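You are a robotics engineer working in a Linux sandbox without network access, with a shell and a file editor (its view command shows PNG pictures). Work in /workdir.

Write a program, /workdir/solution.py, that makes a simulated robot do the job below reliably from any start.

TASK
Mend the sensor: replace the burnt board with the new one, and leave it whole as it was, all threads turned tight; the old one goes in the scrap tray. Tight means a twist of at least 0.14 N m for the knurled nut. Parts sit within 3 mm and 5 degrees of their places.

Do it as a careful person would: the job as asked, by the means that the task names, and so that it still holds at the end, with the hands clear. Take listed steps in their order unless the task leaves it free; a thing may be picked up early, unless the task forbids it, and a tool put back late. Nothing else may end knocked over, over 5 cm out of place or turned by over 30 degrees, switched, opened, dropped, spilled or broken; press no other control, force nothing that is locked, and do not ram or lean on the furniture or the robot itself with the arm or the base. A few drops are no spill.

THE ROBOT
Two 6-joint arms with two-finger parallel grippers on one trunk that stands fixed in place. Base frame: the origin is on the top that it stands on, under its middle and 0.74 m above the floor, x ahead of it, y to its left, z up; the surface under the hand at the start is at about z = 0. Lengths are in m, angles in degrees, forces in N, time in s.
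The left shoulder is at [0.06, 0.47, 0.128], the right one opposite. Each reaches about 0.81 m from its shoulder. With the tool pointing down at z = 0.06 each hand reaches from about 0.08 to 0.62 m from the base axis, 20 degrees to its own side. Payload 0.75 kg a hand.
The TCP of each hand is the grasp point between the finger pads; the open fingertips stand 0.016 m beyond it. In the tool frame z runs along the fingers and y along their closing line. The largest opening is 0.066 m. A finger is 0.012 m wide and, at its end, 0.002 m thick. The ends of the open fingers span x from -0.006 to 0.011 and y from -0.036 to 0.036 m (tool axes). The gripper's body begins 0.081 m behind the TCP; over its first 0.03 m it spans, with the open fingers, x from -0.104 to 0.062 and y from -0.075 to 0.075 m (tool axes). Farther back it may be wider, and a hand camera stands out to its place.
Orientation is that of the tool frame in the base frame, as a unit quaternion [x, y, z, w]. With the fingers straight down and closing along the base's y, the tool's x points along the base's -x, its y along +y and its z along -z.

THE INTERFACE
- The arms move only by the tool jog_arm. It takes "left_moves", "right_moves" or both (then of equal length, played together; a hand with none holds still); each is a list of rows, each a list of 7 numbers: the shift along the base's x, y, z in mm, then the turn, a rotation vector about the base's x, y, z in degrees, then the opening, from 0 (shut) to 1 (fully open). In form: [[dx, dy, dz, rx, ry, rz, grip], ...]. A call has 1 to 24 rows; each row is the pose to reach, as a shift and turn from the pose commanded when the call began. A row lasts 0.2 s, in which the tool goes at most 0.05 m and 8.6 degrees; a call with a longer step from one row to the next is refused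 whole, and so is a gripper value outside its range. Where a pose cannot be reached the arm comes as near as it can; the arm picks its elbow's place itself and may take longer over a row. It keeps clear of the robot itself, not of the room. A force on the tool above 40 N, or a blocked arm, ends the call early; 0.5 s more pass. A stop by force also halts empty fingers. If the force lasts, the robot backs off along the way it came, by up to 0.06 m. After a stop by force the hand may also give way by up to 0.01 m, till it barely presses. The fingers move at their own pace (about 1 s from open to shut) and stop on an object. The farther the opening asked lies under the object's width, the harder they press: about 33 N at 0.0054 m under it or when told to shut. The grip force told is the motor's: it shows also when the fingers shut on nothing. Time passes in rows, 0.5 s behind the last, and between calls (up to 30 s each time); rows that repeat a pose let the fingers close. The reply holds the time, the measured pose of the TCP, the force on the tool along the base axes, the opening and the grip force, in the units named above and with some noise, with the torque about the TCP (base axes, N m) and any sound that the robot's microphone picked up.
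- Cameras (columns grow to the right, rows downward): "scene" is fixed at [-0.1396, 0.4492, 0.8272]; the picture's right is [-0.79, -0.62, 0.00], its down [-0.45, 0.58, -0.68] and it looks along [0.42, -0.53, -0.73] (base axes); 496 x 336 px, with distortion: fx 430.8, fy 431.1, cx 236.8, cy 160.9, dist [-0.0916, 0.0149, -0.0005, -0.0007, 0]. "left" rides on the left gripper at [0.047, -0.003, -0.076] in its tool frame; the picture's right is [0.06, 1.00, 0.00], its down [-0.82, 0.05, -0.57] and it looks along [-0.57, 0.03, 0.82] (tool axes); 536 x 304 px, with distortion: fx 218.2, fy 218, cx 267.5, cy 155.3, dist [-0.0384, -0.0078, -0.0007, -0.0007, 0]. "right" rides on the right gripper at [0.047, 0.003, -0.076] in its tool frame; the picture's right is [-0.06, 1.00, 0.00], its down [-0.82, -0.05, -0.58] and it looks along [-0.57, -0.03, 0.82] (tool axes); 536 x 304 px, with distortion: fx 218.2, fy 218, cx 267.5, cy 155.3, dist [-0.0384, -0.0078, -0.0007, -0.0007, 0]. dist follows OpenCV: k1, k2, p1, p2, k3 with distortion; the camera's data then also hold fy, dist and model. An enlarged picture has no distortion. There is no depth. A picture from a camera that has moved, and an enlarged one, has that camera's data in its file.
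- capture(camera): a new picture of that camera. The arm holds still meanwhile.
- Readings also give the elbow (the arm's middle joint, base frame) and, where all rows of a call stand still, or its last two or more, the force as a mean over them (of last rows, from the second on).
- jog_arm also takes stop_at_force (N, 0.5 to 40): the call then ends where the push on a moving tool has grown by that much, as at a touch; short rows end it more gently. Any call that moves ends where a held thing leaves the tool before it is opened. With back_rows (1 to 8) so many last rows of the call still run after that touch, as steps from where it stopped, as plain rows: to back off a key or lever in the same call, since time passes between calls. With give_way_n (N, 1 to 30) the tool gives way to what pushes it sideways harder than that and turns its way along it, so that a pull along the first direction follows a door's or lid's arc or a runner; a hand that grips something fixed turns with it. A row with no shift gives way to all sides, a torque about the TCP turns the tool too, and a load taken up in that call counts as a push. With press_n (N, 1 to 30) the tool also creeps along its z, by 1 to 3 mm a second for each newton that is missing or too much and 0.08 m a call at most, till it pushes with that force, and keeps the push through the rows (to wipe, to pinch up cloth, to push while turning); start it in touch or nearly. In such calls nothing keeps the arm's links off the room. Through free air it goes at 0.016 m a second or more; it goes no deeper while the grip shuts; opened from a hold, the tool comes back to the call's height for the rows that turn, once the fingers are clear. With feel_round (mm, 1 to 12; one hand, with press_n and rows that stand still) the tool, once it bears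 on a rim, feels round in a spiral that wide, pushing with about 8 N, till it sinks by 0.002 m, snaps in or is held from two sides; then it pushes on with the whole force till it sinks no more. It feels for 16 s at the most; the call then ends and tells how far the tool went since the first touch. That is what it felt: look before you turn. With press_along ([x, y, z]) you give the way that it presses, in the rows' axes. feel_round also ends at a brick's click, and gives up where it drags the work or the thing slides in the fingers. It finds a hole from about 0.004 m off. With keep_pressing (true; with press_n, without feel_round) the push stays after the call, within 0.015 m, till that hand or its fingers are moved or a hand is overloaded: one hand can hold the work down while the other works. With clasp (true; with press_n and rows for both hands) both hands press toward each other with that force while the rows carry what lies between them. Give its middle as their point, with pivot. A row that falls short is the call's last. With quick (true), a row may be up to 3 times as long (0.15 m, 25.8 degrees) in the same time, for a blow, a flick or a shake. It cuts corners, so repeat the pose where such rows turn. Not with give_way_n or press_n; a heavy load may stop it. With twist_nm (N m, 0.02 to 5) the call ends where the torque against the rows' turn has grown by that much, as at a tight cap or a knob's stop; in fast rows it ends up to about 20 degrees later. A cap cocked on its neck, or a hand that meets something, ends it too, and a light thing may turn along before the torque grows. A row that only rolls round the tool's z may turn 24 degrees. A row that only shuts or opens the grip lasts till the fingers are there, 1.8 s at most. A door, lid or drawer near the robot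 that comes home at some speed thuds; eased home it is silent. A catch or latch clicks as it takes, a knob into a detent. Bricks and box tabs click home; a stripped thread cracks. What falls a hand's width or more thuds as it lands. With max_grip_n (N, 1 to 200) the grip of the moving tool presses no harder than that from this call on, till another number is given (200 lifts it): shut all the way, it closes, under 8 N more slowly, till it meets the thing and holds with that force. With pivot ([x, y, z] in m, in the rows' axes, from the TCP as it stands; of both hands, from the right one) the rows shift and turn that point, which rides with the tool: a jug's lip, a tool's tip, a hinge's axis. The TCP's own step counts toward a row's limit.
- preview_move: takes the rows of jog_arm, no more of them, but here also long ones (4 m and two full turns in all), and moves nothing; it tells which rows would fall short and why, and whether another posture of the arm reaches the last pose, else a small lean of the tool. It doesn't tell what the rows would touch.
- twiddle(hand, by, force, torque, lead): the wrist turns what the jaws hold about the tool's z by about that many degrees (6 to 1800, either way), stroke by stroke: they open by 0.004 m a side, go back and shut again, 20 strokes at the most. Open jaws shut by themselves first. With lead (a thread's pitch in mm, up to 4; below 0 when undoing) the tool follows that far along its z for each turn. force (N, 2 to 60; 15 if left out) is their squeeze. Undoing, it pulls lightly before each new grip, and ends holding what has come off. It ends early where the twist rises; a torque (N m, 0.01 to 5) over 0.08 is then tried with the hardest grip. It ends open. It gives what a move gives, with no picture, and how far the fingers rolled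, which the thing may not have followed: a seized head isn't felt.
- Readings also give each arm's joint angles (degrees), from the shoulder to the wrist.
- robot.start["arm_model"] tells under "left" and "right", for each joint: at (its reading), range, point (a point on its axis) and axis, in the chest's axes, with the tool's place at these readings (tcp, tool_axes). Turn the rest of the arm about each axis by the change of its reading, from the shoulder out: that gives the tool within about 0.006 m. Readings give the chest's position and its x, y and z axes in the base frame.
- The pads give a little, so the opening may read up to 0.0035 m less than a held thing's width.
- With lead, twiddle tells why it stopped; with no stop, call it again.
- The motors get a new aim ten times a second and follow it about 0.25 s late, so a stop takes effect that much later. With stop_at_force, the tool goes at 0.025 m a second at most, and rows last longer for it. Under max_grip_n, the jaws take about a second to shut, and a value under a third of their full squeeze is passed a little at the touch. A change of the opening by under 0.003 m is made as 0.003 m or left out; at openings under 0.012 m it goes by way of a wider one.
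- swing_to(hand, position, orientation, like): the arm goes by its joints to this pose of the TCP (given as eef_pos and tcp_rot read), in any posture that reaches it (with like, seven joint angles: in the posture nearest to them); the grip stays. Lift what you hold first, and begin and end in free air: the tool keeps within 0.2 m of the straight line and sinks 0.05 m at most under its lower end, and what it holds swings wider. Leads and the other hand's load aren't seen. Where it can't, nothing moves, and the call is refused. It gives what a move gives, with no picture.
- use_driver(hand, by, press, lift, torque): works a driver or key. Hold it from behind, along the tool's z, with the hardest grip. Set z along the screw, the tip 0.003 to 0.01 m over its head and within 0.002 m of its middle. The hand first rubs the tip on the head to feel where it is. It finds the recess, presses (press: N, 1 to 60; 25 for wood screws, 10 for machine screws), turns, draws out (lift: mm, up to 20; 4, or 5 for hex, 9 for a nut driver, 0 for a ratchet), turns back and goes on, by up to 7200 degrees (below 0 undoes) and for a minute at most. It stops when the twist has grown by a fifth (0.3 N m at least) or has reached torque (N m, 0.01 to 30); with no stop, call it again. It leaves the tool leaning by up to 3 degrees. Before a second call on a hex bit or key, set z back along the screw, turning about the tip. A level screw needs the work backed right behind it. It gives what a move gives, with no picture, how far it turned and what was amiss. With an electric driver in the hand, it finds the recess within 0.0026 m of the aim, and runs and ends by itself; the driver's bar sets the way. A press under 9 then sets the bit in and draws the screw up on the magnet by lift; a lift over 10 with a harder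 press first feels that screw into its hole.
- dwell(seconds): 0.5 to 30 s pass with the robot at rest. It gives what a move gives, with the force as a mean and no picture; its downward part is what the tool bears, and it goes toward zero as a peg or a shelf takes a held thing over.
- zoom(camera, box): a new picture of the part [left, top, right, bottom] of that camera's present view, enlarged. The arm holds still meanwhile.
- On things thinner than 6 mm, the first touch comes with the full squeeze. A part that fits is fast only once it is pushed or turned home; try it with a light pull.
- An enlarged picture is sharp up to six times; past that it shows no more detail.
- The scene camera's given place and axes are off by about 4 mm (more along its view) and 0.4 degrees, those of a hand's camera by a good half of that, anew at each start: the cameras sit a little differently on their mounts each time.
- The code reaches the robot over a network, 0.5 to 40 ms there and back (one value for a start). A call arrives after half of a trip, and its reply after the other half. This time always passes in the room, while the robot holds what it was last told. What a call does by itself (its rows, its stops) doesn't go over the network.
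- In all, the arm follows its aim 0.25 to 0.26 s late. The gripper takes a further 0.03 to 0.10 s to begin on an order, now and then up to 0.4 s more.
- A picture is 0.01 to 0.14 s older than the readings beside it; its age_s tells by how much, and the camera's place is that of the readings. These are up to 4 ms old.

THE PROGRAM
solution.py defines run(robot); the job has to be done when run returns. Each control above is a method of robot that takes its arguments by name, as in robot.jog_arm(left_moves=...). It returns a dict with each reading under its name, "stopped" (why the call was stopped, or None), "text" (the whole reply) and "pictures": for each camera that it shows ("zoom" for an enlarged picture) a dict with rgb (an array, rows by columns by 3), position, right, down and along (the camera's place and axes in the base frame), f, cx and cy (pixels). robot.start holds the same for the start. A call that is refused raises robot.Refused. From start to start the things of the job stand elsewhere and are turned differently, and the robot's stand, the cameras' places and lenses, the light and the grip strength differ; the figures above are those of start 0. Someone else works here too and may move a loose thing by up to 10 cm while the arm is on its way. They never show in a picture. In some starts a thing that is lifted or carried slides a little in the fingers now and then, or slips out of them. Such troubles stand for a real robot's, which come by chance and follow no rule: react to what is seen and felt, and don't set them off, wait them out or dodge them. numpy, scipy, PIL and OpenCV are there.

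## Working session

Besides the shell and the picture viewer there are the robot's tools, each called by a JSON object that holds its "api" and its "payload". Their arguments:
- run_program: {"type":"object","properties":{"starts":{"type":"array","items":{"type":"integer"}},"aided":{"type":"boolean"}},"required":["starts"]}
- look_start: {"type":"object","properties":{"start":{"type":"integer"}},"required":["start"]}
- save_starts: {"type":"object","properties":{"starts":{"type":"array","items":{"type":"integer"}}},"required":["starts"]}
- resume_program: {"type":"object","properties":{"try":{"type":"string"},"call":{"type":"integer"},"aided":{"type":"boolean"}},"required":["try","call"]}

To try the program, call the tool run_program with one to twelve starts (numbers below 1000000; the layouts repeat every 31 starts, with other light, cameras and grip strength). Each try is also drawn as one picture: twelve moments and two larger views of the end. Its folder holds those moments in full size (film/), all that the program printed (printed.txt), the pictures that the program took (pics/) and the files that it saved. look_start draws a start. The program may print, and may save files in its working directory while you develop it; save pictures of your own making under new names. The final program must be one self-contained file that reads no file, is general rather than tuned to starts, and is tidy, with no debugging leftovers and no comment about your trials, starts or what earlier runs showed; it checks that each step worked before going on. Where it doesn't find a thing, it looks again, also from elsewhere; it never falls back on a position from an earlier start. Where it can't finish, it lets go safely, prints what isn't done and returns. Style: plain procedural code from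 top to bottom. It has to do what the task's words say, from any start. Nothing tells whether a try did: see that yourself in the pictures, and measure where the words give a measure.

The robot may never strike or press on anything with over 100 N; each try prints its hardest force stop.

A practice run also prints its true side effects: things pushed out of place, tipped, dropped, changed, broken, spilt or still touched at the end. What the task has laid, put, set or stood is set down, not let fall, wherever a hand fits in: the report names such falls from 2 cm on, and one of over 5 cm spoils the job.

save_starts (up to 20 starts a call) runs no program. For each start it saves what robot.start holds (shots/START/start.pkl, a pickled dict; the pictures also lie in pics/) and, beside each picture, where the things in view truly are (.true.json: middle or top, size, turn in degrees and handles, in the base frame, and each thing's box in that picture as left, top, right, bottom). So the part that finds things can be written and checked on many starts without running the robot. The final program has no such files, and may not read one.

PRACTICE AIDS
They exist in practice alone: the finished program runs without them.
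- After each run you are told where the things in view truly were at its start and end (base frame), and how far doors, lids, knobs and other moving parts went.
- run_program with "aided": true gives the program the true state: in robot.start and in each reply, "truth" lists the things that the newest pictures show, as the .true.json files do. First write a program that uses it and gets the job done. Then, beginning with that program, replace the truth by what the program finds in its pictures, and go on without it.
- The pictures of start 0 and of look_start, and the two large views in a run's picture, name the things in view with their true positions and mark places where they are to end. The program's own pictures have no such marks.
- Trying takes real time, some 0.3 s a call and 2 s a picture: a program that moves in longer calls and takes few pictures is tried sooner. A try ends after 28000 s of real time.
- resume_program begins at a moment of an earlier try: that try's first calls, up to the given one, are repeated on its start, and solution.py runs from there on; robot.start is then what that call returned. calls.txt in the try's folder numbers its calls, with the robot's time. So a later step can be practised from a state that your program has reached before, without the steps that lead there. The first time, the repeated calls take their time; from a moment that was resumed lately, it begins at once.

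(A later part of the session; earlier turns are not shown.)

{"api": "run_program", "payload": {"starts": [0,1,3,5,7,13,16,23,26,29], "aided": true}}

```text
start 0: the program ran to its end; ended at 669 s after 484 calls; force stops 0; side effects: none; picture: runs/021_start0/film.png
truly, at the start (base frame, m): sensor base middle [0.186, 0.066, 0.041], turned -121.0 degrees; board middle [0.33, 0.262, 0.008], turned -96.0 degrees; lamp frame middle [0.186, 0.066, 0.036], turned -121.0 degrees; acrylic window middle [0.186, 0.066, 0.047], turned -121.0 degrees; gel carrier middle [0.186, 0.066, 0.06], turned -121.0 degrees; sensor bezel middle [0.186, 0.066, 0.063], turned -121.0 degrees; knurled nut middle [0.205, 0.098, 0.073], turned -121.0 degrees; knurled nut middle [0.166, 0.033, 0.073], turned -121.0 degrees; burnt board middle [0.186, 0.066, 0.028], turned -121.0 degrees; scrap top [0.312, -0.246, 0.004], turned -110.0 degrees; touch sensor leaflet middle [0.534, 0.088, 0.133], turned -81.0 degrees; scrap tray middle [0.312, -0.246, 0.013], turned -110.0 degrees; backdrop cloth middle [0.324, 0.508, 0.02], its own corners [[0.223, 0.583, 0.005], [0.269, 0.487, 0.001], [0.374, 0.417, 0.001], [0.364, 0.628, 0.001]], 28% lying open
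truly, at the end (base frame, m): sensor base middle [0.173, 0.062, 0.041], turned -107.0 degrees; board middle [0.33, 0.262, 0.008], turned -96.0 degrees; lamp frame middle [0.172, 0.062, 0.036], turned -107.0 degrees; acrylic window middle [0.172, 0.062, 0.047], turned -107.0 degrees; gel carrier middle [0.172, 0.062, 0.061], turned -107.0 degrees; sensor bezel middle [0.172, 0.062, 0.063], turned -107.0 degrees; knurled nut middle [0.117, 0.139, 0.007], turned -179.0 degrees; knurled nut middle [0.162, 0.026, 0.079], turned -90.0 degrees; burnt board middle [0.172, 0.062, 0.028], turned -107.0 degrees; scrap top [0.312, -0.246, 0.004], turned -110.0 degrees; backdrop cloth middle [0.324, 0.508, 0.02], its own corners [[0.223, 0.583, 0.005], [0.269, 0.487, 0.001], [0.374, 0.417, 0.001], [0.364, 0.628, 0.001]], 28% lying open; scrap tray middle [0.312, -0.246, 0.013], turned -110.0 degrees
Trying again: the hand was stopped in turning the far nut
Trying again: the far nut is not where it was
Trying again: the far nut is not where it was
Trying again: the far nut is not where it was
Trying again: the far nut is not where it was
Trying again: the far nut is not where it was
Trying again: the far nut is not where it was
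Stopped (too many mishaps). Not done: take the far nut off; take the bezel off; take the gel carrier off; take the window off; take the lamp frame off; put the burnt board in the scrap tray; put the new board on; put the lamp frame on; put the window on; put the gel carrier on; put the bezel on; screw the near nut on; screw the far nut on; check that the near nut has stayed tight.

start 1: the program ran to its end; ended at 1032 s after 904 calls; force stops 0; side effects: none; picture: runs/021_start1/film.png
truly, at the start (base frame, m): sensor base middle [0.231, 0.063, 0.041], turned -71.0 degrees; board middle [0.298, 0.328, 0.008], turned -87.0 degrees; lamp frame middle [0.231, 0.063, 0.036], turned -71.0 degrees; acrylic window middle [0.231, 0.063, 0.047], turned -71.0 degrees; gel carrier middle [0.231, 0.063, 0.06], turned -71.0 degrees; sensor bezel middle [0.231, 0.063, 0.063], turned -71.0 degrees; knurled nut middle [0.218, 0.099, 0.073], turned -71.0 degrees; knurled nut middle [0.243, 0.027, 0.073], turned -71.0 degrees; burnt board middle [0.231, 0.063, 0.028], turned -71.0 degrees; scrap top [0.286, -0.178, 0.004], turned -111.0 degrees; scrap tray middle [0.286, -0.178, 0.013], turned -111.0 degrees; touch sensor leaflet middle [0.563, -0.038, 0.133], turned -81.0 degrees; backdrop cloth middle [0.324, 0.508, 0.02], its own corners [[0.223, 0.583, 0.005], [0.269, 0.487, 0.001], [0.374, 0.417, 0.001], [0.364, 0.628, 0.001]], 28% lying open
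truly, at the end (base frame, m): sensor base middle [0.226, 0.065, 0.041], turned -74.0 degrees; board middle [0.226, 0.065, 0.027], turned -75.0 degrees; lamp frame middle [0.226, 0.065, 0.036], turned -75.0 degrees; acrylic window middle [0.226, 0.065, 0.047], turned -75.0 degrees; gel carrier middle [0.226, 0.064, 0.06], turned -75.0 degrees; sensor bezel middle [0.226, 0.064, 0.063], turned -75.0 degrees; knurled nut middle [0.216, 0.101, 0.073], turned -154.0 degrees; knurled nut middle [0.236, 0.028, 0.073], turned -141.0 degrees; burnt board middle [0.287, -0.177, 0.012], turned -111.0 degrees; scrap top [0.286, -0.177, 0.004], turned -111.0 degrees; backdrop cloth middle [0.324, 0.508, 0.02], its own corners [[0.223, 0.583, 0.005], [0.269, 0.487, 0.001], [0.374, 0.417, 0.001], [0.364, 0.628, 0.001]], 28% lying open; scrap tray middle [0.286, -0.177, 0.013], turned -111.0 degrees
Trying again: the bezel slipped from the fingers
Trying again: the fingers met something on their way down
The sensor is mended, both nuts are tight and the burnt board is in the scrap tray.

start 3: the program ran to its end; ended at 1270 s after 1071 calls; force stops 0; side effects: none; picture: runs/021_start3/film.png
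truly, at the start (base frame, m): sensor base middle [0.222, 0.017, 0.041], turned -112.0 degrees; board middle [0.328, 0.316, 0.008], turned -89.0 degrees; lamp frame middle [0.222, 0.017, 0.036], turned -112.0 degrees; acrylic window middle [0.222, 0.017, 0.047], turned -112.0 degrees; gel carrier middle [0.222, 0.017, 0.06], turned -112.0 degrees; sensor bezel middle [0.222, 0.017, 0.063], turned -112.0 degrees; knurled nut middle [0.236, 0.053, 0.073], turned -112.0 degrees; knurled nut middle [0.208, -0.018, 0.073], turned -112.0 degrees; burnt board middle [0.222, 0.017, 0.028], turned -112.0 degrees; scrap top [0.319, -0.239, 0.004], turned -67.0 degrees; scrap tray middle [0.319, -0.239, 0.013], turned -67.0 degrees; touch sensor leaflet middle [0.531, 0.128, 0.133], turned -83.0 degrees
truly, at the end (base frame, m): sensor base middle [0.221, 0.024, 0.041], turned -106.0 degrees; board middle [0.22, 0.025, 0.027], turned -106.0 degrees; lamp frame middle [0.22, 0.025, 0.036], turned -106.0 degrees; acrylic window middle [0.22, 0.025, 0.047], turned -107.0 degrees; gel carrier middle [0.221, 0.025, 0.06], turned -106.0 degrees; sensor bezel middle [0.221, 0.025, 0.063], turned -106.0 degrees; knurled nut middle [0.231, 0.061, 0.073], turned -177.0 degrees; knurled nut middle [0.21, -0.012, 0.073], turned -30.0 degrees; burnt board middle [0.319, -0.238, 0.012], turned -67.0 degrees; scrap top [0.32, -0.239, 0.004], turned -67.0 degrees; backdrop cloth middle [0.324, 0.508, 0.02], its own corners [[0.223, 0.583, 0.005], [0.269, 0.487, 0.001], [0.374, 0.417, 0.001], [0.364, 0.628, 0.001]], 28% lying open; scrap tray middle [0.32, -0.239, 0.013], turned -67.0 degrees
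Trying again: the hand was stopped in turning the far nut
Trying again: the fingers met something on their way down
Trying again: the fingers met something on their way down
Trying again: the fingers met something on their way down
Trying again: the fingers met something on their way down
Trying again: the fingers met something on their way down
The sensor is mended, both nuts are tight and the burnt board is in the scrap tray.

start 5: the program ran to its end; ended at 1124 s after 947 calls; force stops 0; side effects: none; picture: runs/021_start5/film.png
truly, at the start (base frame, m): sensor base middle [0.143, -0.044, 0.041], turned -115.0 degrees; board middle [0.302, 0.282, 0.008], turned -96.0 degrees; lamp frame middle [0.143, -0.044, 0.036], turned -115.0 degrees; acrylic window middle [0.143, -0.044, 0.047], turned -115.0 degrees; gel carrier middle [0.143, -0.044, 0.06], turned -115.0 degrees; sensor bezel middle [0.143, -0.044, 0.063], turned -115.0 degrees; knurled nut middle [0.159, -0.009, 0.073], turned -115.0 degrees; knurled nut middle [0.126, -0.078, 0.073], turned -115.0 degrees; burnt board middle [0.143, -0.044, 0.028], turned -115.0 degrees; scrap top [0.304, -0.238, 0.004], turned -106.0 degrees; scrap tray middle [0.304, -0.238, 0.013], turned -106.0 degrees; touch sensor leaflet middle [0.548, 0.041, 0.133], turned -77.0 degrees
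truly, at the end (base frame, m): sensor base middle [0.142, -0.046, 0.041], turned -115.0 degrees; board middle [0.142, -0.046, 0.027], turned -115.0 degrees; lamp frame middle [0.142, -0.045, 0.036], turned -115.0 degrees; acrylic window middle [0.142, -0.045, 0.047], turned -115.0 degrees; gel carrier middle [0.142, -0.047, 0.06], turned -115.0 degrees; sensor bezel middle [0.141, -0.046, 0.063], turned -115.0 degrees; knurled nut middle [0.158, -0.011, 0.073], turned 143.0 degrees; knurled nut middle [0.126, -0.08, 0.073], turned 152.0 degrees; burnt board middle [0.299, -0.238, 0.012], turned -106.0 degrees; scrap top [0.299, -0.237, 0.004], turned -107.0 degrees; backdrop cloth middle [0.324, 0.508, 0.02], its own corners [[0.223, 0.583, 0.005], [0.269, 0.487, 0.001], [0.374, 0.417, 0.001], [0.364, 0.628, 0.001]], 28% lying open; scrap tray middle [0.299, -0.237, 0.013], turned -107.0 degrees
Trying again: the gel carrier does not come to rest on its seat
Trying again: the far nut does not go onto the studs
The sensor is mended, both nuts are tight and the burnt board is in the scrap tray.

start 7: the program ran to its end; ended at 1039 s after 786 calls; force stops 0; side effects: none; picture: runs/021_start7/film.png
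truly, at the start (base frame, m): sensor base middle [0.329, 0.032, 0.041], turned -89.0 degrees; board middle [0.318, 0.279, 0.008], turned -88.0 degrees; lamp frame middle [0.329, 0.032, 0.036], turned -89.0 degrees; acrylic window middle [0.329, 0.032, 0.047], turned -89.0 degrees; gel carrier middle [0.329, 0.032, 0.06], turned -89.0 degrees; sensor bezel middle [0.329, 0.032, 0.063], turned -89.0 degrees; knurled nut middle [0.329, 0.07, 0.073], turned -89.0 degrees; knurled nut middle [0.33, -0.006, 0.073], turned -89.0 degrees; burnt board middle [0.329, 0.032, 0.028], turned -89.0 degrees; scrap top [0.286, -0.228, 0.004], turned -104.0 degrees; touch sensor leaflet middle [0.557, 0.004, 0.133], turned -76.0 degrees; scrap tray middle [0.286, -0.228, 0.013], turned -104.0 degrees; backdrop cloth middle [0.324, 0.458, 0.02], its own corners [[0.223, 0.533, 0.005], [0.269, 0.437, 0.001], [0.374, 0.367, 0.001], [0.364, 0.578, 0.001]], 28% lying open
truly, at the end (base frame, m): sensor base middle [0.329, 0.028, 0.041], turned -90.0 degrees; board middle [0.318, 0.279, 0.008], turned -88.0 degrees; lamp frame middle [0.09, 0.108, 0.007], turned -70.0 degrees; acrylic window middle [0.23, 0.219, 0.004], turned -54.0 degrees; gel carrier middle [0.161, 0.148, 0.01], turned -73.0 degrees; sensor bezel middle [0.141, -0.021, 0.004], turned -81.0 degrees; knurled nut middle [0.321, 0.149, 0.007], turned -119.0 degrees; knurled nut middle [0.238, 0.131, 0.007], turned -128.0 degrees; burnt board middle [0.22, -0.021, 0.008], turned -57.0 degrees; scrap top [0.286, -0.228, 0.004], turned -104.0 degrees; backdrop cloth middle [0.324, 0.458, 0.02], its own corners [[0.223, 0.533, 0.005], [0.269, 0.437, 0.001], [0.374, 0.367, 0.001], [0.364, 0.578, 0.001]], 28% lying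 open; scrap tray middle [0.286, -0.228, 0.013], turned -104.0 degrees
Trying again: the sensor is not to be seen
Trying again: the gel carrier slipped from the fingers
Trying again: the burnt board is not where it was
Trying again: the burnt board is not where it was
Trying again: the burnt board is not where it was
Trying again: the burnt board is not where it was
Trying again: the burnt board is not where it was
Trying again: the burnt board is not where it was
Trying again: the burnt board is not where it was
Stopped (too many mishaps). Not done: put the burnt board in the scrap tray; put the new board on; put the lamp frame on; put the window on; put the gel carrier on; put the bezel on; screw the near nut on; screw the far nut on; check that the near nut has stayed tight.

start 13: the program ran to its end; ended at 1737 s after 1403 calls; force stops 0; side effects: none; picture: runs/021_start13/film.png
truly, at the start (base frame, m): sensor base middle [0.288, -0.07, 0.041], turned -45.0 degrees; board middle [0.248, 0.208, 0.008], turned -85.0 degrees; lamp frame middle [0.288, -0.07, 0.036], turned -45.0 degrees; acrylic window middle [0.288, -0.07, 0.047], turned -45.0 degrees; gel carrier middle [0.288, -0.07, 0.06], turned -45.0 degrees; sensor bezel middle [0.288, -0.07, 0.063], turned -45.0 degrees; knurled nut middle [0.261, -0.043, 0.073], turned -45.0 degrees; knurled nut middle [0.315, -0.097, 0.073], turned -45.0 degrees; burnt board middle [0.288, -0.07, 0.028], turned -45.0 degrees; scrap top [0.279, -0.331, 0.004], turned -78.0 degrees; touch sensor leaflet middle [0.505, -0.049, 0.133], turned -82.0 degrees; scrap tray middle [0.279, -0.331, 0.013], turned -78.0 degrees; backdrop cloth middle [0.274, 0.408, 0.02], its own corners [[0.173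, 0.483, 0.005], [0.219, 0.387, 0.001], [0.324, 0.317, 0.001], [0.314, 0.528, 0.001]], 28% lying open
truly, at the end (base frame, m): sensor base middle [0.287, -0.071, 0.041], turned -45.0 degrees; board middle [0.287, -0.072, 0.028], turned -45.0 degrees; lamp frame middle [0.287, -0.07, 0.036], turned -45.0 degrees; acrylic window middle [0.287, -0.072, 0.047], turned -46.0 degrees; gel carrier middle [0.287, -0.072, 0.06], turned -46.0 degrees; sensor bezel middle [0.287, -0.072, 0.063], turned -45.0 degrees; knurled nut middle [0.26, -0.044, 0.073], turned -59.0 degrees; knurled nut middle [0.314, -0.098, 0.079], turned -12.0 degrees; burnt board middle [0.277, -0.328, 0.012], turned -77.0 degrees; scrap top [0.279, -0.331, 0.004], turned -78.0 degrees; backdrop cloth middle [0.274, 0.408, 0.02], its own corners [[0.173, 0.483, 0.005], [0.219, 0.387, 0.001], [0.324, 0.317, 0.001], [0.314, 0.528, 0.001]], 28% lying open; scrap tray middle [0.279, -0.331, 0.013], turned -78.0 degrees
Trying again: the sensor is not where it was
Trying again: the sensor is not where it was
Trying again: the sensor is not where it was
Trying again: the new board slipped from the fingers
Trying again: the bezel does not come to rest on its seat
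Trying again: the bezel slipped from the fingers
Trying again: the far nut is not where it was
Trying again: the far nut is not where it was
Trying again: the far nut is not where it was
Trying again: the far nut is not where it was
Trying again: the far nut is not where it was
Trying again: the far nut is not where it was
Trying again: the far nut is not where it was
Stopped (too many mishaps). Not done: screw the far nut on; check that the near nut has stayed tight.

start 16: the program ran to its end; ended at 927 s after 700 calls; force stops 0; side effects: none; picture: runs/021_start16/film.png
truly, at the start (base frame, m): sensor base middle [0.11, 0.196, 0.041], turned -137.0 degrees; board middle [0.294, 0.298, 0.008], turned -90.0 degrees; lamp frame middle [0.11, 0.196, 0.036], turned -137.0 degrees; acrylic window middle [0.11, 0.196, 0.047], turned -137.0 degrees; gel carrier middle [0.11, 0.196, 0.06], turned -137.0 degrees; sensor bezel middle [0.11, 0.196, 0.063], turned -137.0 degrees; knurled nut middle [0.138, 0.222, 0.073], turned -137.0 degrees; knurled nut middle [0.083, 0.17, 0.073], turned -137.0 degrees; burnt board middle [0.11, 0.196, 0.028], turned -137.0 degrees; scrap top [0.268, -0.2, 0.004], turned -60.0 degrees; scrap tray middle [0.268, -0.2, 0.013], turned -60.0 degrees; backdrop cloth middle [0.324, 0.508, 0.02], its own corners [[0.223, 0.583, 0.005], [0.269, 0.487, 0.001], [0.374, 0.417, 0.001], [0.364, 0.628, 0.001]], 28% lying open; touch sensor leaflet middle [0.554, 0.133, 0.133], turned -92.0 degrees
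truly, at the end (base frame, m): sensor base middle [0.11, 0.198, 0.041], turned -137.0 degrees; board middle [0.294, 0.298, 0.008], turned -90.0 degrees; lamp frame middle [0.317, 0.08, 0.007], turned 2.0 degrees; acrylic window middle [0.366, 0.16, 0.004], turned -62.0 degrees; gel carrier middle [0.269, 0.17, 0.01], turned -57.0 degrees; sensor bezel middle [0.247, 0.014, 0.004], turned -69.0 degrees; knurled nut middle [0.195, 0.142, 0.007], turned -172.0 degrees; knurled nut middle [0.197, 0.281, 0.007], turned -109.0 degrees; burnt board middle [0.146, 0.052, 0.008], turned -80.0 degrees; scrap top [0.268, -0.2, 0.004], turned -60.0 degrees; backdrop cloth middle [0.324, 0.508, 0.02], its own corners [[0.223, 0.583, 0.005], [0.269, 0.487, 0.001], [0.374, 0.417, 0.001], [0.364, 0.628, 0.001]], 28% lying open; scrap tray middle [0.268, -0.2, 0.013], turned -60.0 degrees
Trying again: the burnt board is not where it was
Trying again: the burnt board is not where it was
Trying again: the burnt board is not where it was
Trying again: the burnt board is not where it was
Trying again: the burnt board is not where it was
Trying again: the burnt board is not where it was
Trying again: the scrap tray is not where it was
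Stopped (too many mishaps). Not done: put the burnt board in the scrap tray; put the new board on; put the lamp frame on; put the window on; put the gel carrier on; put the bezel on; screw the near nut on; screw the far nut on; check that the near nut has stayed tight.

start 23: the program ran to its end; ended at 717 s after 680 calls; force stops 0; side effects: none; picture: runs/021_start23/film.png
truly, at the start (base frame, m): sensor base middle [0.359, 0.052, 0.041], turned -98.0 degrees; board middle [0.324, 0.235, 0.008], turned -97.0 degrees; lamp frame middle [0.359, 0.052, 0.036], turned -98.0 degrees; acrylic window middle [0.359, 0.052, 0.047], turned -98.0 degrees; gel carrier middle [0.359, 0.052, 0.06], turned -98.0 degrees; sensor bezel middle [0.359, 0.052, 0.063], turned -98.0 degrees; knurled nut middle [0.365, 0.089, 0.073], turned -98.0 degrees; knurled nut middle [0.354, 0.014, 0.073], turned -98.0 degrees; burnt board middle [0.359, 0.052, 0.028], turned -98.0 degrees; scrap top [0.331, -0.285, 0.004], turned -78.0 degrees; touch sensor leaflet middle [0.534, 0.041, 0.133], turned -93.0 degrees; scrap tray middle [0.331, -0.285, 0.013], turned -78.0 degrees; backdrop cloth middle [0.324, 0.458, 0.02], its own corners [[0.223, 0.533, 0.005], [0.269, 0.437, 0.001], [0.374, 0.367, 0.001], [0.364, 0.578, 0.001]], 28% lying open
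truly, at the end (base frame, m): sensor base middle [0.349, 0.05, 0.041], turned -108.0 degrees; board middle [0.324, 0.235, 0.008], turned -97.0 degrees; lamp frame middle [0.226, 0.25, 0.007], turned -52.0 degrees; acrylic window middle [0.158, -0.02, 0.004], turned -78.0 degrees; gel carrier middle [0.265, 0.019, 0.01], turned -113.0 degrees; sensor bezel middle [0.178, 0.151, 0.004], turned -69.0 degrees; knurled nut middle [0.27, 0.111, 0.007], turned -129.0 degrees; knurled nut middle [0.248, 0.159, 0.007], turned 101.0 degrees; burnt board middle [0.349, 0.049, 0.028], turned -108.0 degrees; scrap top [0.331, -0.285, 0.004], turned -78.0 degrees; scrap tray middle [0.331, -0.285, 0.013], turned -78.0 degrees
Trying again: the sensor is not to be seen
Trying again: the fingers met something on their way down
Trying again: the fingers met something on their way down
Trying again: the fingers met something on their way down
Trying again: the hand was stopped in turning the far nut
Trying again: the gel carrier slipped from the fingers
Trying again: there is no room on the table for the burnt board
Trying again: there is no room on the table for the burnt board
Trying again: there is no room on the table for the burnt board
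Trying again: there is no room on the table for the burnt board
Trying again: there is no room on the table for the burnt board
Trying again: there is no room on the table for the burnt board
Trying again: there is no room on the table for the burnt board
Stopped (too many mishaps). Not done: put the burnt board in the scrap tray; put the new board on; put the lamp frame on; put the window on; put the gel carrier on; put the bezel on; screw the near nut on; screw the far nut on; check that the near nut has stayed tight.

start 26: the program ran to its end; ended at 1066 s after 885 calls; force stops 0; side effects: none; picture: runs/021_start26/film.png
truly, at the start (base frame, m): sensor base middle [0.12, -0.156, 0.041], turned -143.0 degrees; board middle [0.294, 0.195, 0.008], turned -91.0 degrees; lamp frame middle [0.12, -0.156, 0.036], turned -143.0 degrees; acrylic window middle [0.12, -0.156, 0.047], turned -143.0 degrees; gel carrier middle [0.12, -0.156, 0.06], turned -143.0 degrees; sensor bezel middle [0.12, -0.156, 0.063], turned -143.0 degrees; knurled nut middle [0.15, -0.133, 0.073], turned -143.0 degrees; knurled nut middle [0.089, -0.178, 0.073], turned -143.0 degrees; burnt board middle [0.12, -0.156, 0.028], turned -143.0 degrees; scrap top [0.298, -0.223, 0.004], turned -79.0 degrees; backdrop cloth middle [0.324, 0.408, 0.02], its own corners [[0.223, 0.483, 0.005], [0.269, 0.387, 0.001], [0.374, 0.317, 0.001], [0.364, 0.528, 0.001]], 28% lying open; scrap tray middle [0.298, -0.223, 0.013], turned -79.0 degrees
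truly, at the end (base frame, m): sensor base middle [0.121, -0.158, 0.041], turned -145.0 degrees; board middle [0.12, -0.158, 0.027], turned -145.0 degrees; lamp frame middle [0.121, -0.157, 0.036], turned -145.0 degrees; acrylic window middle [0.121, -0.158, 0.047], turned -144.0 degrees; gel carrier middle [0.12, -0.158, 0.06], turned -145.0 degrees; sensor bezel middle [0.121, -0.158, 0.063], turned -145.0 degrees; knurled nut middle [0.152, -0.136, 0.073], turned 61.0 degrees; knurled nut middle [0.09, -0.179, 0.073], turned 63.0 degrees; burnt board middle [0.298, -0.225, 0.012], turned -79.0 degrees; scrap top [0.298, -0.223, 0.004], turned -79.0 degrees; backdrop cloth middle [0.324, 0.408, 0.02], its own corners [[0.223, 0.483, 0.005], [0.269, 0.387, 0.001], [0.374, 0.317, 0.001], [0.364, 0.528, 0.001]], 28% lying open; scrap tray middle [0.298, -0.223, 0.013], turned -79.0 degrees
Trying again: the gel carrier slipped from the fingers
The sensor is mended, both nuts are tight and the burnt board is in the scrap tray.

start 29: the program ran to its end; ended at 1009 s after 742 calls; force stops 0; side effects: none; picture: runs/021_start29/film.png
truly, at the start (base frame, m): sensor base middle [0.221, 0.038, 0.041], turned -93.0 degrees; board middle [0.309, 0.316, 0.008], turned -85.0 degrees; lamp frame middle [0.221, 0.038, 0.036], turned -93.0 degrees; acrylic window middle [0.221, 0.038, 0.047], turned -93.0 degrees; gel carrier middle [0.221, 0.038, 0.06], turned -93.0 degrees; sensor bezel middle [0.221, 0.038, 0.063], turned -93.0 degrees; knurled nut middle [0.224, 0.075, 0.073], turned -93.0 degrees; knurled nut middle [0.219, 0.0, 0.073], turned -93.0 degrees; burnt board middle [0.221, 0.038, 0.028], turned -93.0 degrees; scrap top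 [0.331, -0.131, 0.004], turned -107.0 degrees; scrap tray middle [0.331, -0.131, 0.013], turned -107.0 degrees; touch sensor leaflet middle [0.549, 0.121, 0.133], turned -85.0 degrees; backdrop cloth middle [0.324, 0.508, 0.02], its own corners [[0.223, 0.583, 0.005], [0.269, 0.487, 0.001], [0.374, 0.417, 0.001], [0.364, 0.628, 0.001]], 28% lying open
truly, at the end (base frame, m): sensor base middle [0.205, 0.027, 0.041], turned -79.0 degrees; board middle [0.309, 0.316, 0.008], turned -85.0 degrees; lamp frame middle [0.353, 0.188, 0.007], turned -58.0 degrees; acrylic window middle [0.204, 0.219, 0.004], turned -60.0 degrees; gel carrier middle [0.095, 0.149, 0.01], turned -85.0 degrees; sensor bezel middle [0.304, 0.119, 0.004], turned -55.0 degrees; knurled nut middle [0.124, 0.06, 0.007], turned -136.0 degrees; knurled nut middle [0.182, 0.139, 0.007], turned -167.0 degrees; burnt board middle [0.205, 0.027, 0.028], turned -79.0 degrees; scrap top [0.331, -0.131, 0.004], turned -107.0 degrees; backdrop cloth middle [0.324, 0.508, 0.02], its own corners [[0.223, 0.583, 0.005], [0.269, 0.487, 0.001], [0.374, 0.417, 0.001], [0.364, 0.628, 0.001]], 28% lying open; scrap tray middle [0.331, -0.131, 0.013], turned -107.0 degrees
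Trying again: the hand was stopped in turning the far nut
Trying again: the sensor is not where it was
Trying again: the sensor is not where it was
Trying again: the sensor is not where it was
Trying again: the sensor is not where it was
Trying again: the sensor is not where it was
Trying again: the sensor is not where it was
Trying again: the sensor is not where it was
Stopped (too many mishaps). Not done: put the burnt board in the scrap tray; put the new board on; put the lamp frame on; put the window on; put the gel carrier on; put the bezel on; screw the near nut on; screw the far nut on; check that the near nut has stayed tight.
```

```bash
cd /workdir; ls; wc -l src/*.py; cat src/10_geometry.py src/20_arm.py
```

```text
__pycache__
a1.py
a10.py
a11.py
a12.py
a13.py
a14.py
a15.py
a2.py
a3.py
a4.py
a5.py
a6.py
a7.py
a8.py
a9.py
dev.py
e1.py
e2.py
e3.py
e4.py
e5.py
e6.py
e7.py
e8.py
e9.py
exp1.py
exp2.py
exp3.py
explib.py
kin.py
lib.py
log.py
m.png
mk.sh
mkx.sh
mont.py
old
pics
rr.py
runs
shots
solution.py
src
start0
t1.py
tmp
tr.pkl
v1.py
v10.py
v11.py
v12.py
v13.py
v14.py
v2.py
v3.py
v4.py
v5.py
v6.py
v7.py
v8.py
v9.py
vis0.py
vis1.py
   76 src/10_geometry.py
  206 src/20_arm.py
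  304 src/30_vision.py
  168 src/40_parts.py
  297 src/50_moves.py
  317 src/60_job.py
   18 src/90_run.py
 1386 total
import cv2
import numpy as np
from numpy.linalg import inv, norm
from scipy import ndimage
from scipy.optimize import least_squares
from scipy.spatial.transform import Rotation


class Trouble(Exception):
    """A step that could not be brought about."""


class Slip(Trouble):
    """The held thing has left the fingers."""


# ---------------------------------------------------------------- poses

def pose(shift=(0, 0, 0), turn=(0, 0, 0)):
    T = np.eye(4)
    T[:3, :3] = Rotation.from_rotvec(np.array(turn, float), degrees=True).as_matrix()
    T[:3, 3] = shift
    return T


def frame(axes, metres):
    """The pose with these three axes and this origin."""
    u, _, v = np.linalg.svd(np.array(axes, float).T)
    T = pose(np.array(metres) * 1000)
    T[:3, :3] = u @ v
    return T


def flat(x, y, z=0, yaw=0):
    return pose((x, y, z), (0, 0, yaw))


def turn_of(T):
    return Rotation.from_matrix(T[:3, :3]).as_rotvec(degrees=True)


def yaw_of(T):
    return np.degrees(np.arctan2(T[1, 0], T[0, 0]))


def tilt_of(T):
    return np.degrees(np.arccos(np.clip(T[2, 2], -1, 1)))


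def levelled(T, z=None):
    return flat(T[0, 3], T[1, 3], T[2, 3] if z is None else z, yaw_of(T))


def raised(T, dz):
    return pose((0, 0, dz)) @ T


def gap(A, B):
    """Shift and turn that lead from pose A to pose B, in the common axes."""
    return np.r_[B[:3, 3] - A[:3, 3], turn_of(B @ inv(A))]


def apply(T, points):
    return np.asarray(points, float) @ T[:3, :3].T + T[:3, 3]


def wrap(angle, period=360):
    return (angle + period / 2) % period - period / 2


def box_distance(x, y, a, b, r=0):
    """Signed distance from a rectangle with half sides a and b and corner radius r."""
    u, v = abs(x) - a + r, abs(y) - b + r
    return np.hypot(np.maximum(u, 0), np.maximum(v, 0)) + np.minimum(np.maximum(u, v), 0) - r


# ---------------------------------------------------------------- the arms

JOINTS = [0, 1, 3, 4, 5, 6]
FRICTION = np.array([0.11, 0.65, 0.41, 0.16, 0.18, 0.17])  # how far a moving joint trails its order
YIELD = 0.0126  # degrees by which shoulder and elbow give, for each newton and each mm a degree of lever
OPENING = 66.0
TIP = 16.0  # from the TCP to the fingertips
DOWN = pose(turn=(180, 0, 0))


def new_arm(robot, side):
    start = robot.start
    model = start["arm_model"][side]
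    chest = frame(start["chest axes"], start["chest position"])
    axes = np.array(model["axis"])[JOINTS] @ chest[:3, :3].T
    arm = dict(robot=robot, side=side, at=np.array(model["at"])[JOINTS],
               limits=np.array(model["range"])[JOINTS], axes=axes / norm(axes, axis=1)[:, None],
               points=apply(chest, np.array(model["point"])[JOINTS] * 1000),
               home=chest @ frame(model["tool_axes"], model["tcp"]), lens=start["pictures"][side],
               offset=np.zeros(6), opening=OPENING, views=[], held=None, table=None, resting=False, aligned=False)
    read(arm, start)
    T = forward(arm, arm["q"])[0]
    arm["mount"] = inv(T) @ given_camera(arm["lens"])
    arm["order"] = solve(arm, flat(*T[:3, 3], 90 * round(yaw_of(T) / 90)) @ DOWN, arm["q"])
    arm["sag"] = arm["order"] - arm["q"]
    return arm


def forward(arm, q):
    """Tool pose and Jacobian at joint angles q."""
    T, points, axes = np.eye(4), [], []
    for point, axis, angle in zip(arm["points"], arm["axes"], np.radians(q - arm["at"])):
        points.append(T[:3, :3] @ point + T[:3, 3])
        axes.append(T[:3, :3] @ axis)
        step = np.eye(4)
        step[:3, :3] = cv2.Rodrigues(axis * angle)[0]
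        step[:3, 3] = point - step[:3, :3] @ point
        T = T @ step
    T = T @ arm["home"]
    return T, np.vstack([np.radians(np.cross(axes, T[:3, 3] - np.array(points))).T, np.array(axes).T])


def solve(arm, goal, q):
    for _ in range(25):
        T, J = forward(arm, q)
        miss = gap(T, goal)
        if norm(miss) < 0.005:
            return q
        step = np.linalg.solve(J.T @ J + 1e-4 * np.eye(6), J.T @ miss)
        q = q + step * min(1, 15 / abs(step).max())
    return None


def joints_for(arm, goal):
    """The joint readings at which the tool truly has this pose; None if it is out of reach."""
    q = arm["at"].copy()
    out = goal[:2, 3] - arm["points"][0, :2]
    was = arm["home"][:2, 3] - arm["points"][0, :2]
    swing = wrap(np.degrees(np.arctan2(out[1], out[0]) - np.arctan2(was[1], was[0])))
    q[0] += swing * np.sign(arm["axes"][0, 2])
    q[5] += wrap(yaw_of(goal) - yaw_of(arm["home"]) - swing) * np.sign(arm["axes"][5, 2])
    q = solve(arm, goal, q)
    if q is None:
        return None
    q = q - arm["offset"]
    q[5] = wrap(q[5])
    return q if np.all((q > arm["limits"][:, 0] + 3) & (q < arm["limits"][:, 1] - 3)) else None


def read(arm, reply):
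    """Takes over a reply's readings; joint angles and TCP pose together are finer than either."""
    side = arm["side"]
    q = np.array(reply[side + "_joint angles"])[JOINTS]
    T, J = forward(arm, q)
    told = frame(Rotation.from_quat(reply[side + "_tcp_rot"]).as_matrix().T, reply[side + "_eef_pos"])
    arm["q"] = q + np.linalg.solve(J.T @ J + 4 * np.eye(6), J.T @ gap(T, told))
    arm["width"] = reply[side + "_grip_width"] * 1000
    arm["force"] = np.array(reply[side + "_wrist_force"])
    arm["reply"] = reply


def tool(arm):
    return forward(arm, arm["q"] + arm["offset"])[0]


def camera(arm):
    return tool(arm) @ arm["mount"]


def slack(arm):
    """How far the order to each joint leads it; within FRICTION, the joint stays where it is."""
    return arm["order"] - arm["sag"] - arm["q"]


def play(arm, orders, opening=None, **options):
    """Gives the joints these orders in turn, as rows of jog_arm. Returns why it was stopped, if so."""
    opening = arm["opening"] = arm["opening"] if opening is None else opening
    path, last = [], arm["order"]
    for order in orders:
        change = gap(forward(arm, last)[0], forward(arm, order)[0])
        rolling = not np.any((order - last)[:5])
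        count = int(abs(order - last)[5] / 23.5 if rolling else max(norm(change[:3]) / 45, norm(change[3:]) / 8)) + 1
        path += [last + (order - last) * (k + 1) / count for k in range(count)]
        last = order
    for first in range(0, len(path), 24):
        begin = forward(arm, arm["order"])[0]
        rows = [[*gap(begin, forward(arm, order)[0]).tolist(), opening / OPENING] for order in path[first:first + 24]]
        read(arm, arm["robot"].jog_arm(**{arm["side"] + "_moves": rows}, **options))
        stopped, held = arm["reply"]["stopped"], arm["held"]
        arm["order"] = arm["q"] if stopped else path[first + len(rows) - 1]
        if held and arm["width"] < held["width"] - 5:
            arm["held"] = None
            raise Slip("the %s slipped from the fingers" % held["name"])
        if stopped:
            return stopped
    return None


def learn_sag(arm, before):
    """After a move through free air, each joint that moved trails its order by its friction."""
    moved = arm["q"] - before
    lead = np.where(abs(moved) > 0.4, np.sign(moved) * FRICTION, np.clip(slack(arm), -1.5 * FRICTION, 1.5 * FRICTION))
    arm["sag"] = np.where((np.arange(6) < 3) | (abs(moved) > 1) | (abs(slack(arm)) > 0.5),
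                          arm["order"] - arm["q"] - lead, arm["sag"])


def go(arm, goal, step=35.0, opening=None, free=True, **options):
    """Takes the tool along a straight line to the goal, by so many mm a row, leading each joint by its friction."""
    begin, end = arm["q"], joints_for(arm, goal)
    if end is None:
        raise Trouble("a place is out of the %s arm's reach" % arm["side"])
    origin = tool(arm)
    way = goal[:3, 3] - origin[:3, 3]
    swing = max(norm(turn_of(goal @ inv(origin))), abs(end - begin)[5] - abs(end - begin)[0])
    count = int(1.15 * max(norm(way) / step, swing / min(6.5, step / 3))) + 1
    path = [begin]
    for share in np.arange(1, count + 1) / count:
        share -= 0.15 * np.sin(2 * np.pi * share) / (2 * np.pi)
        q = begin + share * (end - begin) + arm["offset"]
        T = forward(arm, q)[0]
        T[:3, 3] = origin[:3, 3] + share * way
        straight = solve(arm, T, q)
        path.append((q if straight is None else straight) - arm["offset"])
    lead, orders = np.clip(slack(arm), -FRICTION, FRICTION), []
    for k in range(count):
        lead = np.where(abs(path[k + 1] - path[k]) > 0.03 / count, np.sign(path[k + 1] - path[k]) * FRICTION, lead)
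        orders += [q + arm["sag"] + lead for q in (path[k:k + 2] if k == 0 and step < 20 else path[k + 1:k + 2])]
    stopped = play(arm, orders, opening, **options)
    if free and not stopped:
        learn_sag(arm, path[max(0, count - 3)] if count > 3 else begin)
    return stopped


def settle(arm, goal, within=0.5, height=1.0, lean=0.8, tries=12, free=True):
    """Creeps to the goal, leaving the finest part to the wrist. Tells whether it got there."""
    scale = np.array([within, within, height, lean, lean, within])
    for attempt in range(tries + 1):
        T, J = forward(arm, arm["q"] + arm["offset"])
        miss = gap(T, goal) / scale
        there = max(norm(miss[:2]), abs(miss[2]), norm(miss[3:5]), abs(miss[5])) < 1
        if there or attempt == tries:
            return there
        J = J / scale[:, None]
        used = np.ones(6, bool)
        for _ in range(2):
            move = np.linalg.solve((J * used).T @ (J * used) + np.diag([8, 8, 8, 1, 1, 1]), (J * used).T @ miss)
            used = abs(move) > 0.05
        way, before = np.where(abs(move) > 0.03, np.sign(move), 0), arm["q"]
        stopped = play(arm, [arm["order"] + move + way * np.maximum(0.8 * FRICTION - way * slack(arm), 0)])
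        if free and not stopped:
            learn_sag(arm, before)


def relax(arm):
    """Takes the strain off the joints, so that they don't creep."""
    play(arm, [arm["q"] + arm["sag"]])


def bear_down(arm, force):
    """Has shoulder and elbow press the tool down with about this force beyond their friction."""
    lever = -forward(arm, arm["q"])[1][2] * (0, 1, 1, 0, 0, 0)
    play(arm, [arm["q"] + arm["sag"] + np.sign(lever) * FRICTION + YIELD * force * lever])


def set_fingers(arm, opening, **options):
    play(arm, [arm["order"]] * 2, opening, **options)


def wrist(arm, q=None):
    """The wrist's roll; above zero is anticlockwise seen from above."""
    return (arm["q"] if q is None else q)[5] * np.sign(arm["axes"][5, 2])


def with_wrist(arm, goal, angle):
    """The goal, turned about the tool's axis so that the wrist has this roll."""
    reachable = [(turn, q) for turn in (0, 90) for q in [joints_for(arm, goal @ flat(0, 0, 0, turn))] if q is not None]
    if not reachable:
        raise Trouble("a place is out of the %s arm's reach" % arm["side"])
    return goal @ flat(0, 0, 0, reachable[0][0] + wrist(arm, reachable[0][1]) - angle)


def roll(arm, angle, opening, step=23.0, **options):
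    """Sets the fingers, then rolls the wrist alone by this angle."""
    count = int(abs(angle) / step) + 1
    change = np.array([0, 0, 0, 0, 0, angle * np.sign(arm["axes"][5, 2])])
    return play(arm, [arm["order"] + change * k / count for k in range(count + 1)], opening, **options)
```

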